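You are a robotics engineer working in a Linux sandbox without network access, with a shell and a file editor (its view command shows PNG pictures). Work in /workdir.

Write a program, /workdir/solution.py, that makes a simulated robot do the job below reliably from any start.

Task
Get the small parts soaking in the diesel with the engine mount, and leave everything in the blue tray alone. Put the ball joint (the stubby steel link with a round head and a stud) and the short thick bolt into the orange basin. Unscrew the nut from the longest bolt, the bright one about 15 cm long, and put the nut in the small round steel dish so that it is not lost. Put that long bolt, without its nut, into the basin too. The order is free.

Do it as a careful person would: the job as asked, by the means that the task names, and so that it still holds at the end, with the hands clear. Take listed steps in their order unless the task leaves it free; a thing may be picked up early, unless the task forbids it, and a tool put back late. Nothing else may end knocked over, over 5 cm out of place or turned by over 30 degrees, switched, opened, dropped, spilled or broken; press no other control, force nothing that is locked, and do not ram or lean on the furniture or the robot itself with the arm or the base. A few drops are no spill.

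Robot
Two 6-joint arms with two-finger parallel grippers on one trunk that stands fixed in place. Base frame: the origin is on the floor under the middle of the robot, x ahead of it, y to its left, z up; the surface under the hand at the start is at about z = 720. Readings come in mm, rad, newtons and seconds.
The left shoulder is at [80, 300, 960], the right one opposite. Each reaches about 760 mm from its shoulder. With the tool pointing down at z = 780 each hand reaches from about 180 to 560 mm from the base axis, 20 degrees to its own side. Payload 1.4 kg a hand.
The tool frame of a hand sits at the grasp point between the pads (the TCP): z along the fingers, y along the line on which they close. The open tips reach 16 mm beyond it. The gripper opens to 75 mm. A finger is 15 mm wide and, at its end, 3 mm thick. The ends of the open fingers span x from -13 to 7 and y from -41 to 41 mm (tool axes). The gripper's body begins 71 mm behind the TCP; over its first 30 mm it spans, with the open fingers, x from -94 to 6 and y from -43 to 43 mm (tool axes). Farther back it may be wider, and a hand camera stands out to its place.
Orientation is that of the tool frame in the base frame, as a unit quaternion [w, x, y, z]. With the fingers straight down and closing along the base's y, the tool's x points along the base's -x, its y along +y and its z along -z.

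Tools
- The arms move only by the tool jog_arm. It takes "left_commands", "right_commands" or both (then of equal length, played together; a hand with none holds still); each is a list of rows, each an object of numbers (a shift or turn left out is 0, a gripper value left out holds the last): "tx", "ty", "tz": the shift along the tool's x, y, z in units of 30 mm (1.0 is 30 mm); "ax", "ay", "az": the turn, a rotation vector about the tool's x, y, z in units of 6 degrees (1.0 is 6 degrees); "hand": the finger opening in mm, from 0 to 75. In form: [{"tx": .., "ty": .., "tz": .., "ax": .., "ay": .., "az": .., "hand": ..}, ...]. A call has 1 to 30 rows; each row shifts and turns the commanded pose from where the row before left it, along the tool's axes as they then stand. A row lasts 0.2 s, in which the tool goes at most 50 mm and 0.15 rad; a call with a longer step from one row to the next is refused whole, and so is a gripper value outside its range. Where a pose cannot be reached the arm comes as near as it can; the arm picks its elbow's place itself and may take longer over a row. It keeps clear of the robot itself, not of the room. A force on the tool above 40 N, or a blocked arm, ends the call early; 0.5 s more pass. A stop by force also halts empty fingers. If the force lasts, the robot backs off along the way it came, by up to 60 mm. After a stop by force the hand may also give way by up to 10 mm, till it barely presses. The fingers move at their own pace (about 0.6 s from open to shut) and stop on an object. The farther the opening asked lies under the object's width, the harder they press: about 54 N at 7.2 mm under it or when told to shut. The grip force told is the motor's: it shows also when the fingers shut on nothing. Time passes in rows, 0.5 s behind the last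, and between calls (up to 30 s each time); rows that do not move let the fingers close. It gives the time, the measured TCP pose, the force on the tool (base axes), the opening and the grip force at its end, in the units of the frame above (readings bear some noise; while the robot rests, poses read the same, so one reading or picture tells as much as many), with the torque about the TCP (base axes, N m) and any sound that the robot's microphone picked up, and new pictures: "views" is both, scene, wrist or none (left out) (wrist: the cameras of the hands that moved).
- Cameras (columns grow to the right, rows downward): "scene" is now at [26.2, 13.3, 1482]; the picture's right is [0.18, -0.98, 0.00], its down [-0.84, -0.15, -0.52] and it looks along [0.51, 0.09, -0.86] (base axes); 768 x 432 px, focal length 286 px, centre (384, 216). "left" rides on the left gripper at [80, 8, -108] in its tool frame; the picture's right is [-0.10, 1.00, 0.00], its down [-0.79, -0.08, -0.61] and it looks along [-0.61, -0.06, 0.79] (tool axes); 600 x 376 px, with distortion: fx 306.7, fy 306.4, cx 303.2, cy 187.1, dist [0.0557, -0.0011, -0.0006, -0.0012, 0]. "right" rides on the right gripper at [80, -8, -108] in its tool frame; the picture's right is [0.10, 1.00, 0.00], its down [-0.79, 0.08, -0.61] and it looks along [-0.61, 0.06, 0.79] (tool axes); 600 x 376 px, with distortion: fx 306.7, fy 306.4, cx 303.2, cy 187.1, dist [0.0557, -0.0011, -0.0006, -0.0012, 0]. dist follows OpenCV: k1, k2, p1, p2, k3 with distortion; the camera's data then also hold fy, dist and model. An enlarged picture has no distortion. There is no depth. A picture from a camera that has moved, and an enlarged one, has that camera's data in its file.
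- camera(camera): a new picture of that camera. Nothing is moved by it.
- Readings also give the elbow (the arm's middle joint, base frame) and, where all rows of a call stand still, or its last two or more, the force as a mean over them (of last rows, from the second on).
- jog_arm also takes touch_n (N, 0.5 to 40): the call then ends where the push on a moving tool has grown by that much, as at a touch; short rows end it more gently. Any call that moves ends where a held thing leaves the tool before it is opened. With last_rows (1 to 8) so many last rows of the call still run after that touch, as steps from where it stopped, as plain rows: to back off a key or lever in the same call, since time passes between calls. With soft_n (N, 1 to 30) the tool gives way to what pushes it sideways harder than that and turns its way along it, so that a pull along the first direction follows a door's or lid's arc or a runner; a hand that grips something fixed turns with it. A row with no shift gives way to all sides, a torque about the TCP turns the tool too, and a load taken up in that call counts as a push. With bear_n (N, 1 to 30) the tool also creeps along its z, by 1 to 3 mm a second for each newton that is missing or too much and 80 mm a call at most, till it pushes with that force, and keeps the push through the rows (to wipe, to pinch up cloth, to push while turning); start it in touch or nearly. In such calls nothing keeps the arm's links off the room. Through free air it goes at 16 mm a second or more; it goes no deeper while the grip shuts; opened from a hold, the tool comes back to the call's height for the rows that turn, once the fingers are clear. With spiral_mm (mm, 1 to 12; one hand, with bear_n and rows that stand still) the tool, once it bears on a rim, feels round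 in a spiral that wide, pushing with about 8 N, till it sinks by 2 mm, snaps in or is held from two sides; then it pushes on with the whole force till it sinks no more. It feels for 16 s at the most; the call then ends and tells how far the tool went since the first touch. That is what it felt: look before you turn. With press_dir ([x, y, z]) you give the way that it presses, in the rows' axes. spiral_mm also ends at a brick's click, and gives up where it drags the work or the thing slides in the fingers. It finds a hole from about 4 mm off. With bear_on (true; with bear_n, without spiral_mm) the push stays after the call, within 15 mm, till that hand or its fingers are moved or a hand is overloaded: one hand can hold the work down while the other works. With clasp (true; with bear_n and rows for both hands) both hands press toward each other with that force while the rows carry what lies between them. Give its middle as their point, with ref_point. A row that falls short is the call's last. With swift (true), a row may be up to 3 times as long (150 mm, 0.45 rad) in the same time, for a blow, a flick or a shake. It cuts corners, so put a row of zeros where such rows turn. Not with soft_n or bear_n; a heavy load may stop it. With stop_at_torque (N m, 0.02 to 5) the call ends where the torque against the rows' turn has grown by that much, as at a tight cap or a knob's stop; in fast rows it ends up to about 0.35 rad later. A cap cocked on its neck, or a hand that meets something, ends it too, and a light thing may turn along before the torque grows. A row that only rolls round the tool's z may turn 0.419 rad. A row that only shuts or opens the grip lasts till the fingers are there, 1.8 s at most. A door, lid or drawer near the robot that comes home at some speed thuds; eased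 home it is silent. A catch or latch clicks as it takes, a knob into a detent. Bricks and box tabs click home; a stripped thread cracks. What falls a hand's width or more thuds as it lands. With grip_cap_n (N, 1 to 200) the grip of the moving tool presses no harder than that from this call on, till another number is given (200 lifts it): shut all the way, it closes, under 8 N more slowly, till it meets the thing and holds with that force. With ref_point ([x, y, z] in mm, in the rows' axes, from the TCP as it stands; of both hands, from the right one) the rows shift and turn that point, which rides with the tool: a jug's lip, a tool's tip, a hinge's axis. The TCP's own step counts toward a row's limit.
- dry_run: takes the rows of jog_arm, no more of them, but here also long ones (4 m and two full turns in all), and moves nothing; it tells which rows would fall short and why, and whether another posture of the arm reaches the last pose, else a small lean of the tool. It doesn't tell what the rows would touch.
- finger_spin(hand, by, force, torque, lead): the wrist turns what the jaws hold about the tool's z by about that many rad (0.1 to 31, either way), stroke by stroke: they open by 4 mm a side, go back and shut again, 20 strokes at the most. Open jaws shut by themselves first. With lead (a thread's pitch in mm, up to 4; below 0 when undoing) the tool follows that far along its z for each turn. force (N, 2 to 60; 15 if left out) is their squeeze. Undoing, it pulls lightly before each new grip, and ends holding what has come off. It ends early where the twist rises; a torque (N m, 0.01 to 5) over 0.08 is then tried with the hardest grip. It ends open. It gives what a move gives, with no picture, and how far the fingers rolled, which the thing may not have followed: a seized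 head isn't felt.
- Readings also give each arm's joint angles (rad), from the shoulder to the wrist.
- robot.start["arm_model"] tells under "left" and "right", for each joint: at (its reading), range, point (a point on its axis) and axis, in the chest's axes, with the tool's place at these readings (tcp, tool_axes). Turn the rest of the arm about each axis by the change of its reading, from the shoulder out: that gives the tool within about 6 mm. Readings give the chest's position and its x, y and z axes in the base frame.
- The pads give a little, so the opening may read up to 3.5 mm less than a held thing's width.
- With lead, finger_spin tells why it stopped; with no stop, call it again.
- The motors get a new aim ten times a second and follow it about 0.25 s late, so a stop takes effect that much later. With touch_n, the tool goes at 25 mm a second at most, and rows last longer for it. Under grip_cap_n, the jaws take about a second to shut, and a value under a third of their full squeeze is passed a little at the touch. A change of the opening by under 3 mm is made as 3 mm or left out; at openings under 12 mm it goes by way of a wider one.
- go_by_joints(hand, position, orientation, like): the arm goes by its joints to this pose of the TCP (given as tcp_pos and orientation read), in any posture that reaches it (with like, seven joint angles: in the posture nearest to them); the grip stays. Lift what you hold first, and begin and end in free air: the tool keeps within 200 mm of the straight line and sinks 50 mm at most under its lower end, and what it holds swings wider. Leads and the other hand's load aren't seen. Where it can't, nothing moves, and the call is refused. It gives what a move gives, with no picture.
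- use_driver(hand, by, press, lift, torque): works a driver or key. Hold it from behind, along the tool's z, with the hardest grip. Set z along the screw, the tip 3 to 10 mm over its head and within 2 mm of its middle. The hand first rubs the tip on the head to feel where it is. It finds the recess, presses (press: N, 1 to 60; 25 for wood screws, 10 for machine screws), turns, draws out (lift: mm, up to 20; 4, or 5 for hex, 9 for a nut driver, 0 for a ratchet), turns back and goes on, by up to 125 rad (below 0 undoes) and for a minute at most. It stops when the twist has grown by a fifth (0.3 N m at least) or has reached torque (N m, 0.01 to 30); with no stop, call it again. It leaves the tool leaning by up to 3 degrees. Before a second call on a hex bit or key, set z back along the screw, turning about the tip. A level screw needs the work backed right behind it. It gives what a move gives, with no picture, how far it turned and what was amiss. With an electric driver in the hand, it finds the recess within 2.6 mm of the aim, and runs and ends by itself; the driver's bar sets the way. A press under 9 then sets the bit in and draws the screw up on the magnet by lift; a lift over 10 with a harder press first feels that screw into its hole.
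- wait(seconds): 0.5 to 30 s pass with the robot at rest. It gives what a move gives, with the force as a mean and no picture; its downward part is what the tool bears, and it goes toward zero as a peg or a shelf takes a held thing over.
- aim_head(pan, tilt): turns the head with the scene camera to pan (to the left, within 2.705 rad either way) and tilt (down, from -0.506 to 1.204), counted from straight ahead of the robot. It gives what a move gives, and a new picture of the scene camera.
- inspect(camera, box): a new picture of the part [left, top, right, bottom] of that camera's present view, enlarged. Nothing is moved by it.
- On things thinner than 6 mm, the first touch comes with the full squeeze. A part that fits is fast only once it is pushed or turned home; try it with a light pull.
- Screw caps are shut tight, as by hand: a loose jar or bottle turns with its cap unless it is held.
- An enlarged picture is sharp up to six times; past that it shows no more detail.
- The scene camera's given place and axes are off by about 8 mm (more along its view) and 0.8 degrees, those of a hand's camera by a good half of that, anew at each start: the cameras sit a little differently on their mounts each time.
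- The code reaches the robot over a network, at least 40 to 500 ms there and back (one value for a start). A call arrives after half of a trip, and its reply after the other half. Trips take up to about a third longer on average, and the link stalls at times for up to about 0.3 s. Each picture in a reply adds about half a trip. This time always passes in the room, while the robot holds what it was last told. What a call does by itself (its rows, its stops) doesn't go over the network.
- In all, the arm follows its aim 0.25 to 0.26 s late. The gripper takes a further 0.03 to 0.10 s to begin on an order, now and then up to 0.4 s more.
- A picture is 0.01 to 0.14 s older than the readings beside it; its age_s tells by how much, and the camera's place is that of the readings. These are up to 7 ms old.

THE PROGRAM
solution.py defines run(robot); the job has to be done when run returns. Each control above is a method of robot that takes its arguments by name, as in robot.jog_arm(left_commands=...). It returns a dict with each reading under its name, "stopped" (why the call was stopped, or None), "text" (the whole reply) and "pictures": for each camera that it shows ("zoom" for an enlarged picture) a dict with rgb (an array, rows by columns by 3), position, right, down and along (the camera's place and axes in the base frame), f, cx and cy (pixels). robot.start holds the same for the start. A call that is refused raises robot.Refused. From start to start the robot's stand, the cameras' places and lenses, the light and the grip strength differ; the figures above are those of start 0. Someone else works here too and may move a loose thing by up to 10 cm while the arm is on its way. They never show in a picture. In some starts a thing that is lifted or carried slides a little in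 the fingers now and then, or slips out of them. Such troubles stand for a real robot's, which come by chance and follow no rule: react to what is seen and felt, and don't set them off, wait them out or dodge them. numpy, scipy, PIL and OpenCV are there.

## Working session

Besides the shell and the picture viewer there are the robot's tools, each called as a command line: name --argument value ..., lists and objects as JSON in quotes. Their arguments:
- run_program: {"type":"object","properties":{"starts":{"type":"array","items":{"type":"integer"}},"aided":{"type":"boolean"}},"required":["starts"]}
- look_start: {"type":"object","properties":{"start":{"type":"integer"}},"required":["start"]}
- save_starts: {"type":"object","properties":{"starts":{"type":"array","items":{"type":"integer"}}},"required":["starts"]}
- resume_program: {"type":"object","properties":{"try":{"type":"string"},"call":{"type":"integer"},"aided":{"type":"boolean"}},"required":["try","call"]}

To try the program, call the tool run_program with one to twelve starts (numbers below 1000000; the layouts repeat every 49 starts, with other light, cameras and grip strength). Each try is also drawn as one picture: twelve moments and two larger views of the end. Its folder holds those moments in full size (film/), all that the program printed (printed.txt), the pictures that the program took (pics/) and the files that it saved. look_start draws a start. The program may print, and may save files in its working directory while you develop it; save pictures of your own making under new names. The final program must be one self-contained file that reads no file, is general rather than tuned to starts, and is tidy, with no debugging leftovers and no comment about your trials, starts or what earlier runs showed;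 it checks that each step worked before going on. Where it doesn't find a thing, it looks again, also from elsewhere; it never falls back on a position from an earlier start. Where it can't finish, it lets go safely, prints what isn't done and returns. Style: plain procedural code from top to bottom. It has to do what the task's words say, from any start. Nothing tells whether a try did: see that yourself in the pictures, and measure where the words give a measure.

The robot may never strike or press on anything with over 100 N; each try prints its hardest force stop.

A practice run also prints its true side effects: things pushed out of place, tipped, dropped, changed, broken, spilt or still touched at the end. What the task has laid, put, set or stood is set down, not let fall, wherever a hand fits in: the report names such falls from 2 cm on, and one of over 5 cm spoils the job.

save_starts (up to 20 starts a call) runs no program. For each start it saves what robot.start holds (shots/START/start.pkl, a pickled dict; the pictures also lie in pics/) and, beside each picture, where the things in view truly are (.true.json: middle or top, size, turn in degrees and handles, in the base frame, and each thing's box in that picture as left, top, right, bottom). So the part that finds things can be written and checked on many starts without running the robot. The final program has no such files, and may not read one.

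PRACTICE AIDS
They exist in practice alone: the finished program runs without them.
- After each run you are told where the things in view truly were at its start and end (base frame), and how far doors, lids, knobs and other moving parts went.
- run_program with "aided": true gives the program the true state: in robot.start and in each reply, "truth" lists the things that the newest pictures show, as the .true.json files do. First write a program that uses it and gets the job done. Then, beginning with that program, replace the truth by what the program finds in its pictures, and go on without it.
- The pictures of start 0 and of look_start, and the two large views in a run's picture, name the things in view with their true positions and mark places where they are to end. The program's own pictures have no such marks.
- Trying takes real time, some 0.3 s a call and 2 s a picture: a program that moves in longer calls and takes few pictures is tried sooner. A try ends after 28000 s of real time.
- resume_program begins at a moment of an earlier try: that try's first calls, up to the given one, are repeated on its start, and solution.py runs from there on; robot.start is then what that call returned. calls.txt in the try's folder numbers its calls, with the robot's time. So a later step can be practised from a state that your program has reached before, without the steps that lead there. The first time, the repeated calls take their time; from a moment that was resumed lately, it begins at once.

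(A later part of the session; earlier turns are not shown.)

```bash
cd /workdir && sed -n 900,1396p solution.py
```

```text
        if room_at(hand, pose, gripper_balls(hand, 75)) > 35:
            set_grip(hand, 75)
            travel(hand, pose)
            view, area = look(hand), area_around(S["basin"] + [-110, 300 * SIDE[hand]], 200)
            park(hand)
            score, lying = find_part(name, [view], area, open_bench(view, area))
            if score > (0.5 if name == "ball joint" else 0.7):
                return lying
    return None


def new_in_basin(before, after):
    area = area_around(S["basin"], BASIN_WALL[3][0])
    inside = np.linalg.norm(area_grid(area, BENCH, 1.0)[..., :2] - S["basin"], axis=2) < BASIN_WALL[3][0]
    count = (blur(np.abs(darkening(before, after, area)), 2.5)[inside] > 0.25).sum()
    return count > 150


def nut_in_dish():
    """Whether a round dark spot of a nut's size lies on the dish's bright floor; the wall's reflection is a streak."""
    area, (radius, height) = area_around(S["dish"], 80), DISH_WALL[0]
    view, spots = look("scene", corners_of(area, BENCH)), area_grid(area, BENCH + height, 1.0)
    floor = ((np.linalg.norm(spots[..., :2] - S["dish"], axis=2) < radius - 5)
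             & (past_rim(view["pose"], spots, S["dish"], DISH_WALL) < -6) & (past_rim(view["pose"], spots, S["basin"], BASIN_WALL) > 12))
    if not floor.any():
        return False
    light = brightness(plan_view([view], area, BENCH + height, 1)[0])
    xx, xy, yy = curvatures(blur(np.clip(np.median(light[floor]) - light, 0, 1) * floor, 5))
    return (-(xx + yy) / 2 - np.hypot((xx - yy) / 2, xy)).max() > 0.006


# ---------------------------------------------------------------- taking and setting down

def holds(hand):
    return 5 < opening(hand) < 35


def open_for(name, grasp):
    """The opening for a grasp: the less, the more one finger stands higher than the other."""
    return 36 - (24 if "bolt" in name else 10) * abs(grasp[2, 1])


def plan_grasp(hand, name, lying):
    """The best way to grip the lying part across its axis: the tool's pose and the part's pose in it, or None.

    A small part may be taken askew; the closing fingers then turn it straight.
    """
    tips = np.array([(x, y, TIP) for x in (-5, 6) for y in (-8, 8)])
    others = [placed(pose, part_balls(other)) for other, pose in S["lying"].items() if other != name]
    skews = {"nut": range(0, 180, 30), "short bolt": (0, 15, -15, 30, -30), "ball joint": (0, 15, -15)}.get(name, (0,))
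    grips, options = PARTS[name]["grips"], []
    for grip, swing, skew, pitch, lean in product(grips, (0, 180), skews, (0, 12, 24, 36, 44, 50, -15, -30), range(-30, 31, 10)):
        if abs(lean * skew) > 300 and name != "nut":
            continue
        straight = frame(carry(lying, (grip, 0, 0)), about("z", skew) @ lying[:3, :3]) @ frame((-grip, 0, 0))
        upright = about("z", heading(straight[:, 0]) + swing) @ about("x", 180 + lean)
        grasp = backed(frame(carry(lying, (grip, 0, 0)), upright @ about("y", -pitch)), 11)
        grasp = shifted(grasp, upright[:, 2] * (BENCH + 1 - carry(grasp, tips)[:, 2].min()) / upright[2, 2])
        cost = 0.15 * abs(pitch) + abs(lean) * (0.4 + abs(pitch) / 60) + abs(grip - grips[0]) ** 0.75
        cost += (name != "nut") * (0.2 * abs(skew) + swing / 15)
        cost += 8 * sum(distance(grasp, missed) < 8 and degrees_between(grasp, missed) < 5 for missed in S["missed"])
        fingers = gripper_balls(hand, open_for(name, grasp))
        balls = placed(grasp, fingers)
        gap = min(clearance(balls), 16, *[gap_between(balls, other) + 10 for other in others])
        options.append((gap - cost, gap, cost, grasp, straight, fingers))
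    best = (-1000, None)
    for hope, gap, cost, grasp, straight, fingers in sorted(options, key=lambda option: -option[0]):
        if hope > best[0] and gap > 2:
            gap = min(gap, room_at(hand, grasp, fingers), room_at(hand, backed(grasp, 50), fingers))
            if gap > 2 and gap - cost > best[0]:
                best = (gap - cost, (grasp, inverse(grasp) @ straight))
    return best[1]


def still_there(hand, name, lying):
    """Whether the hand's camera sees the part where the head's camera saw it."""
    view, area = look(hand), area_around(lying[:2, 3], 110)
    score, seen = find_part(name, [view], area, np.ones((220, 220), bool), like=lying)
    aside = np.cross(seen[:3, 3] - lying[:3, 3], unit(lying[:3, 3] - view["pose"][:3, 3]))
    return score > 0.3 and np.linalg.norm(aside) < 7 and (degrees_between(seen, lying) < 18 or name in ("nut", "short bolt"))


def carry_inward(hand):
    """Takes a load from near the bench's edge low round the basin's side, so that it is lifted high over the bench alone."""
    start, in_tool = hand_pose(hand), np.vstack([gripper_balls(hand, opening(hand)), load_balls(hand)])
    others = [placed(pose, part_balls(other)) for other, pose in S["lying"].items()]
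    needed = min(20, room_at(hand, start, in_tool) - 2)
    for height, aside, bend in product((60, 90), (340, 400), (1.2, 2)):
        way = np.r_[S["basin"] + [-130, aside * SIDE[hand]], BENCH + height] - start[:3, 3]
        path = [shifted(start, way * part ** np.array([bend, 1, 0.6])) for part in np.linspace(0.1, 1, 10)]
        if way[0] > 65 and all(room_at(hand, pose, in_tool) > needed for pose in path):
            if all(gap_between(placed(pose, in_tool), other) > 12 for pose, other in product(path, others)):
                return follow(hand, as_read(hand, path), 45)


def take(hand, name, grasp, in_hand):
    """Takes up a lying part after a last look at it from close by; that look is overruled if the head sees no change.

    A part so far under the basin's rim that only the fingertips' corners get at it is just drawn out, to be taken anew.
    """
    lying, lean, width = S["lying"][name], abs(grasp[2, 1]), open_for(name, grasp)
    set_grip(hand, width)
    travel(hand, backed(grasp, 50), within=3)
    if distance(lying, S["doubted"]) > 3 and not still_there(hand, name, lying):
        S["doubted"] = lying
        raise Setback("the %s is not where it was" % name)
    above = shifted(grasp, (1.5 + (width / 2 - 7) * lean) * UP)
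    line(hand, backed(above, 15), within=1.2)
    line(hand, above, pace=5)
    settle(hand, above, 2.5, tries=2)
    line(hand, shifted(grasp, -5 * lean * UP), pace=2)
    set_grip(hand, 0)
    if not 5 < opening(hand) < 24:
        S["missed"].append(grasp)
        raise Setback("the %s hand missed the %s" % (hand, name))
    outward = np.r_[lying[:2, 3] - S["basin"], 0]
    if lean * abs(grasp[2, 0]) > 0.12 and np.linalg.norm(outward) < 235:
        drawn = shifted(grasp, 38 * unit(outward) + 3 * UP)
        line(hand, drawn, pace=6)
        return line(hand, shifted(drawn, 25 * UP), pace=8, grip=width)
    S["held"][hand], S["in hand"][hand] = name, in_hand
    del S["lying"][name]
    line(hand, shifted(backed(grasp, 20), 6 * UP), pace=8)
    carry_inward(hand)


def plan_release(hand, spots, yaws):
    """The best way to lay the held part low and flat at one of the spots (x, y, cost): the tool's pose and its way out."""
    name, load = S["held"][hand], load_balls(hand)
    in_tool = np.vstack([gripper_balls(hand, opening(hand) + 14), load])
    from_middle = inverse(S["in hand"][hand] @ frame(PARTS[name]["middle"]))
    pitches = {"long bolt": (0, 2, -2), "bare bolt": (0, 2, -2), "nut": range(-50, 51, 10)}.get(name, range(-30, 31, 10))
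    options = []
    for yaw, pitch, roll in product(yaws, pitches, range(0, 360, 10)):
        turned = frame(axes=about("z", yaw) @ about("y", pitch) @ about("x", roll)) @ from_middle
        for x, y, cost in spots if turned[2, 2] < -0.45 else ():
            balls = placed(shifted(turned, (x, y, 0)), in_tool)
            level = (floor_under(balls) + balls[:, 3] - balls[:, 2]).max() + 1.5
            cost += 6 * turned[2, 2] + 0.6 * balls[-len(load):, 2].max()
            options += [(cost + height, shifted(turned, (x, y, height))) for height in (level, level + 6)]
    best = (-np.inf, None)
    for cost, tool in sorted(options, key=lambda option: option[0]):
        if 15 - cost < best[0]:
            break
        balls = placed(tool, in_tool)
        gap = min(clearance(balls), 15)
        merit = gap - cost - 0.6 * sum(max(0, 4 - gap_between(balls, laid)) for laid in S["laid"])
        if gap > 3 and merit > best[0] and room_at(hand, tool, in_tool) > gap - 3:
            for away in unit(np.outer((0, 1, 4), UP) - tool[:3, 2]):
                if min(room_at(hand, shifted(tool, step * away), in_tool) for step in (30, 60, 90)) > gap - 3:
                    best = (merit, (tool, away))
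                    break
    if best[1] is None:
        raise Setback("the %s hand has no way to set the %s down" % (hand, name))
    return best[1]


def set_down(hand, tool, away):
    """Lowers the held part from the start of its way in, lets go and comes out again."""
    line(hand, shifted(tool, 12 * away), pace=15, within=2)
    line(hand, tool, pace=5)
    settle(hand, tool, 4, tries=1)
    if distance(hand_pose(hand), tool) > 20:
        raise Setback("the %s hand does not get down to its place" % hand)
    if not holds(hand):
        raise Setback("the %s is no longer in the %s hand" % (S["held"][hand], hand))
    set_grip(hand, opening(hand) + 14)
    S["held"][hand] = None
    line(hand, shifted(tool, 90 * away), pace=12)


def put_in_basin(hand):
    name, planned_for = S["held"][hand], None
    for _ in range(4):
        if not find_basin() and planned_for is None:
            raise Setback("the basin is not to be seen")
        if S["basin"] is planned_for:
            laid = placed(tool, load_balls(hand))
            set_down(hand, tool, away)
            S["laid"].append(laid)
            return S["delivered"].add(name)
        planned_for = S["basin"]
        spots = [(*carry(S["mount"], (*np.add(SOAKING_PLACES[name], shift), 0))[:2], 0.4 * np.hypot(*shift))
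                 for shift in ((0, 0), (-6, 0), (-14, 0), (-4, 12), (-4, -12))]
        turns = (90, -90, 84, -84, 96, -96) if name == "bare bolt" else range(0, 360, 15)
        tool, away = plan_release(hand, spots, heading(S["mount"][:, 0]) + np.array(turns))
        travel(hand, shifted(tool, 90 * away), within=4)
    raise Setback("the basin keeps moving")


def put_in_dish(hand):
    for _ in range(4):
        planned_for = S["dish"]
        inward = unit(S["model"][hand]["point"][0][:2] - planned_for)
        spots = [(*(planned_for + shift * inward), 0.1 * abs(shift)) for shift in (0, 15, -15, -30)]
        tool, away = plan_release(hand, spots, heading(inward) + np.arange(0, 360, 20))
        travel(hand, shifted(tool, 90 * away), within=4)
        if not (find_dish(hand, area_around(planned_for, 200)) or find_dish("scene", area_around(planned_for, 200))):
            raise Setback("the dish is not to be seen")
        if np.linalg.norm(S["dish"] - planned_for) < 10:
            set_down(hand, tool, away)
            return S["delivered"].add("nut")
    raise Setback("the dish keeps moving")


def put_back(hand):
    """Lays the held part on the free bench, where both hands reach it, its tip towards the robot."""
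    tool, away = plan_release(hand, WORK_PLACES + np.r_[S["basin"], 0], range(120, 241, 15))
    travel(hand, shifted(tool, 90 * away), within=4)
    set_down(hand, tool, away)


# ---------------------------------------------------------------- the long bolt and its nut

def hand_over():
    """Passes the long bolt from the left hand into the right one, which takes it from the side."""
    if S["in hand"]["left"][0, 0] < 0 or inverse(S["in hand"]["left"])[0, 3] > -30:
        return put_back("left")
    giving = np.vstack([gripper_balls("left", 36), load_balls("left")])
    taking, options = gripper_balls("right", 60), []
    for (x, y, cost), height, yaw, lean in product(WORK_PLACES, (830, 855, 880, 905), (135, 150), (0, 15, -15, -28)):
        bolt = frame((*(S["basin"] + [x, y]), height), about("z", yaw))
        left, right = bolt @ frame(axes=about("x", lean)) @ inverse(S["in hand"]["left"]), bolt @ SIDE_GRIP
        gap = min(room_at("right", right, taking), 40)
        if gap > 10 and gap_between(placed(left, gripper_balls("left", 36)), placed(right, taking)) > 4:
            poses = left, backed(left, 50), shifted(left, 110 * right[:3, 2])
            gap = min(gap, *[room_at("left", pose, giving) for pose in poses])
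            options.append((gap - 0.1 * height - 0.1 * abs(lean) - cost, gap, left, right))
    _, gap, left, right = max(options, key=lambda option: option[0], default=(0, 0, None, None))
    if gap < 10:
        raise Setback("there is no place to pass the bolt")
    waiting = shifted(left, 110 * right[:3, 2])
    travel("left", waiting, within=3)
    set_grip("right", 60)
    travel("right", right, within=2)
    left = hand_pose("right") @ inverse(right) @ left
    line("left", left, pace=12, within=1.5)
    set_grip("right", 0)
    if not 6 < opening("right") < 12:
        set_grip("right", 60)
        line("left", waiting)
        raise Setback("the right hand missed the bolt")
    S["held"], S["in hand"]["right"] = {"left": None, "right": S["held"]["left"]}, inverse(SIDE_GRIP)
    line("left", backed(left, 50), grip=36)
    if not holds("right"):
        raise Setback("the bolt was lost as it was passed")


def over_nut(bolt, along, roll):
    """The left tool's pose on the bolt's axis, facing its tip."""
    return bolt @ frame((along, 0, 0), about("y", -90) @ about("z", 180 + roll))


def plan_unscrewing():
    """Where the right hand is to hold the bolt, tip up, and the roll at which the left hand's strokes begin."""
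    holding, turning = np.vstack([gripper_balls("right", 10), load_balls("right")]), gripper_balls("left", 38)
    options = []
    for (x, y, cost), height, yaw, tilt in product(WORK_PLACES, (845, 865, 885), (135, 150), (10, 20, 30)):
        bolt = frame((*(S["basin"] + [x, y]), height), about("z", yaw) @ about("y", tilt - 90))
        gap = min(room_at("right", bolt @ SIDE_GRIP, holding), 32)
        options.append((gap - 0.1 * height - 0.1 * tilt - cost, gap, bolt))
    for _, gap, bolt in sorted(options, key=lambda option: -option[0]):
        for first in (75, 60, 90, 45) if gap > 15 else ():
            poses = [over_nut(bolt, along, first - roll) for along in (45, 135) for roll in (-10, 90, 190)]
            if all(room_at("left", pose, turning) > 20 for pose in poses):
                return bolt, first
    raise Setback("there is no place to unscrew the nut")


def left_on_bolt():
    """The left tool's place in the frame of the bolt that the right hand holds."""
    return carry(inverse(held_pose("right")), hand_pose("left")[:3, 3])


def centre_on_grip(roll, before=None):
    """Corrects where the bolt is taken to be by where the shut left hand has been drawn."""
    across, closing = over_nut(np.eye(4), 0, roll)[:3, :2].T
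    shift = (left_on_bolt() @ closing) * closing
    if before is not None:
        shift += ((left_on_bolt() + before) @ across / 2) * across
    S["in hand"]["right"] = S["in hand"]["right"] @ frame(0.7 * shift)


def feel_for_nut(first):
    """Pinches its way down the thread, from two sides in turn, until the fingertips meet the nut; then opens around it."""
    for step, along in enumerate(range(84, 43, -5)):
        roll = first - 90 * (step % 2)
        line("left", over_nut(held_pose("right"), along, roll), pace=10, within=1.5, grip=38)
        width = set_grip("left", 7)
        if width > 8.2:
            centre_on_grip(roll)
        if width > NUT_WIDTH - 3.5 and step > 0:
            along = left_on_bolt()[0] - 10
            line("left", over_nut(held_pose("right"), along, first), pace=10, grip=38)
            return along
    raise Setback("the nut was not felt on the bolt")


def roll_left(start, end, first_roll, last_roll, grip, before=(), after=()):
    """One half turn of the left hand about the bolt, with straight moves to other places on the bolt around it."""
    marks = [*((along, first_roll) for along in before), *np.linspace((start, first_roll), (end, last_roll), 9)[1:],
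             *((along, last_roll) for along in after)]
    follow("left", as_read("left", [over_nut(held_pose("right"), *mark) for mark in marks]), 8, grip, swift=True)


def unscrew():
    """Turns the nut off in half turns.  A light pull behind each tells whether it has come free."""
    bolt, first = plan_unscrewing()
    park("left")
    travel("right", bolt @ SIDE_GRIP, within=2)
    set_grip("left", 38)
    travel("left", over_nut(held_pose("right"), 130, first), within=3)
    along, last = feel_for_nut(first), first - 180
    for stroke in range(60):
        settle("left", over_nut(held_pose("right"), along, first), 2.5)
        before = left_on_bolt()
        roll_left(along, along + THREAD_PITCH / 2, first, last, NUT_WIDTH - 3, after=[along + 14])
        along += THREAD_PITCH / 2
        if not holds("right"):
            raise Setback("the bolt has left the right hand")
        if opening("left") < NUT_WIDTH - 2:
            line("left", over_nut(held_pose("right"), along + 14, last), grip=38)
            roll_left(along + 14, 110, last, first, 38)
            along = feel_for_nut(first)
            continue
        if left_on_bolt()[0] - before[0] > 5:
            line("left", over_nut(held_pose("right"), along + 28, last), pace=8)
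            if left_on_bolt()[0] - before[0] > 16:
                break
        centre_on_grip(last, before)
        line("left", over_nut(held_pose("right"), along, last), pace=15)
        roll_left(along, along, last, first, 38)
    else:
        raise Setback("the nut does not come off")
    S["held"], S["in hand"]["left"] = {"left": "nut", "right": "bare bolt"}, frame((0, 0, 5), about("x", 180))
    S["to do"] = ["nut", "bare bolt"] + [name for name in S["to do"] if name != "long bolt"]
    S["first place"].pop("long bolt", None)
    line("left", over_nut(held_pose("right"), along + 55, last), grip=0)


# ---------------------------------------------------------------- the job

def read_start(robot):
    start = robot.start
    S.clear()
    S.update({"robot": robot, "reading": start, "chest": np.array(start["chest position"], float),
              "model": {hand: {key: np.array(value, float) for key, value in start["arm_model"][hand].items()} for hand in HANDS},
              "lens": {camera: view_from(picture) for camera, picture in start["pictures"].items()},
              "errors": {hand: np.zeros(14) for hand in HANDS}, "head error": np.zeros(6),
              "to do": ["long bolt", "ball joint", "short bolt"], "held": dict.fromkeys(HANDS), "in hand": {},
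              "first place": {}, "lying": {}, "doubted": np.eye(4), "missed": [], "laid": [], "delivered": set()})
    S["aim"] = {hand: read_pose(hand) for hand in HANDS}
    S["eye"] = {hand: inverse(read_pose(hand)) @ S["lens"][hand]["pose"] for hand in HANDS}


def vessels_seen():
    return any(find_basin() for _ in range(3)) and any(find_dish("scene", np.array([400, 950, y, y + 650])) for y in (0, -650, -325))


def find_vessels():
    if not vessels_seen():
        raise Setback("the basin with the engine mount, or the dish, is not to be seen")


def prepare():
    """Clears the head camera's view, calibrates, and notes where the parts lie."""
    for hand in HANDS:
        follow(hand, as_read(hand, [shifted(hand_pose(hand), 70 * UP), parking_pose(hand)]), 45)
    for pan, tilt in (0.0, 1.0), (0.25, 0.85), (-0.25, 0.85), (0.0, 1.15):
        S["lens"]["scene"] = view_from(act("aim_head", pan=pan, tilt=tilt)["pictures"]["scene"])
        if vessels_seen():
            break
    else:
        raise Setback("the basin with the engine mount, or the dish, was not found")
    tiles = survey()
    calibrate(tiles)
    S["first survey"] = S["last survey"] = tiles = [dict(tile, pose=plain_view("scene")["pose"]) for tile in tiles]
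    del S["basin"]
    find_vessels()
    for name in S["to do"]:
        score, lying = find_part(name, tiles, BENCH_AREA, open_bench(tiles[0], BENCH_AREA))
        if score > 0.4:
            S["first place"][name] = S["lying"][name] = lying


def has_arrived(name, tiles):
    """Whether the nut lies in the dish, or another part has come into the basin since the last look at it."""
    if name == "nut":
        return nut_in_dish()
    before, S["last survey"] = S["last survey"], tiles
    return name in SOAKING_PLACES and new_in_basin(before, tiles)


def fetch(name):
    """Looks the bench over with both hands parked, and takes the part up unless it has arrived where it belongs."""
    for hand in HANDS:
        park(hand)
    find_vessels()
    tiles = survey()
    arrived = has_arrived(name, tiles) and name not in S["lying"]
    lying = None if arrived and name in S["delivered"] else locate(name, tiles)
    S["delivered"].discard(name)
    if lying is None and arrived:
        return S["to do"].remove(name)
    if lying is None:
        lying = search_with_hands(name)
    if lying is None:
        raise Setback("the %s was not found" % name)
    S["lying"][name] = lying
    for hand in HANDS if name in ("long bolt", "bare bolt", "nut") else HANDS[::-1]:
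        plan = plan_grasp(hand, name, lying)
        if plan:
            return take(hand, name, *plan)
    raise Setback("neither hand can reach the %s" % name)


def next_step(name):
    left, right = S["held"]["left"], S["held"]["right"]
    if left == "nut":
        put_in_dish("left")
    elif right in SOAKING_PLACES:
        park("left")
        put_in_basin("right")
    elif right == "long bolt" and np.abs(S["in hand"]["right"] @ SIDE_GRIP - np.eye(4))[:3, :3].max() < 0.1:
        unscrew()
    elif left in ("long bolt", "bare bolt"):
        hand_over()
    elif left or right:
        put_back("left" if left else "right")
    else:
        fetch(name)


def recover():
    """After a setback: feels what the hands still hold, draws them back, and lays the long bolt down to begin it anew."""
    for hand in HANDS:
        if S["held"][hand] and set_grip(hand, 0) < 5:
            print("the %s has slipped from the %s hand" % (S["held"][hand], hand))
            S["held"][hand] = None
    for hand in HANDS:
        away = backed(hand_pose(hand), 55)
        if not S["held"][hand] and distance(away, parking_pose(hand)) > 100 and posture(hand, away, joints_of(hand), 0.03) is not None:
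            line(hand, away, pace=12, grip=38)
    for hand in HANDS:
        name, raised = S["held"][hand], shifted(hand_pose(hand), 25 * UP)
        if name and not S["held"][OTHER[hand]]:
            park(OTHER[hand])
            if raised[2, 3] < BENCH + 130 and room_at(hand, raised, gripper_balls(hand, opening(hand))) > 10:
                line(hand, raised)
            if name == "long bolt" or (hand, name) == ("left", "bare bolt"):
                put_back(hand)


def work():
    """Goes from step to step until each part is done or has met with too many setbacks."""
    setbacks, upset = Counter(), False
    while any(setbacks[name] < 9 for name in S["to do"]):
        name = S["held"]["left"] or S["held"]["right"] or min(
            S["to do"], key=lambda name: (name not in S["delivered"], setbacks[name] // 4.5))
        setbacks[name] += 0.1
        if setbacks[name] > 14:
            break
        try:
            if upset:
                recover()
            elif setbacks[name] > 9 and name in S["held"].values():
                put_back("left" if S["held"]["left"] else "right")
            else:
                next_step(name)
            upset = False
        except Setback as setback:
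            print(setback)
            setbacks[name] += 1
            upset = True


def finish():
    """Lays down whatever is still held and parks the hands."""
    for hand in HANDS * 3:
        try:
            if S["held"][hand] and holds(hand):
                put_back(hand)
            park(hand)
        except Setback as setback:
            print(setback)


def run(robot):
    read_start(robot)
    try:
        prepare()
    except Setback as setback:
        print(setback)
    else:
        work()
        finish()
    print("Not done: " + ", ".join(S["to do"]) if S["to do"] else "All done.")
```

```bash
cd /workdir && grep -nE "open\(|imwrite|imread|pickle|truth|np\.load|TODO|debug|note\(" solution.py; python3 -m pyflakes solution.py 2>&1 | head; for s in $(seq 240 251); do cmp -s solution.py runs/038_start$s/solution.py && echo -n "same "; echo "$s: $(tr '\n' '|' < runs/038_start$s/printed.txt)"; done
```

```text
python3.13: No module named pyflakes
same 240: the short bolt is not where it was|the right hand was stopped: stopped in row 6 (right hand): the held thing left the tool; the commanded pose is now the measured one|the short bolt has slipped from the right hand|All done.|
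same 241: All done.|
same 242: All done.|
same 243: All done.|
same 244: All done.|
same 245: All done.|
same 246: All done.|
same 247: All done.|
same 248: All done.|
same 249: All done.|
same 250: All done.|
same 251: All done.|
```

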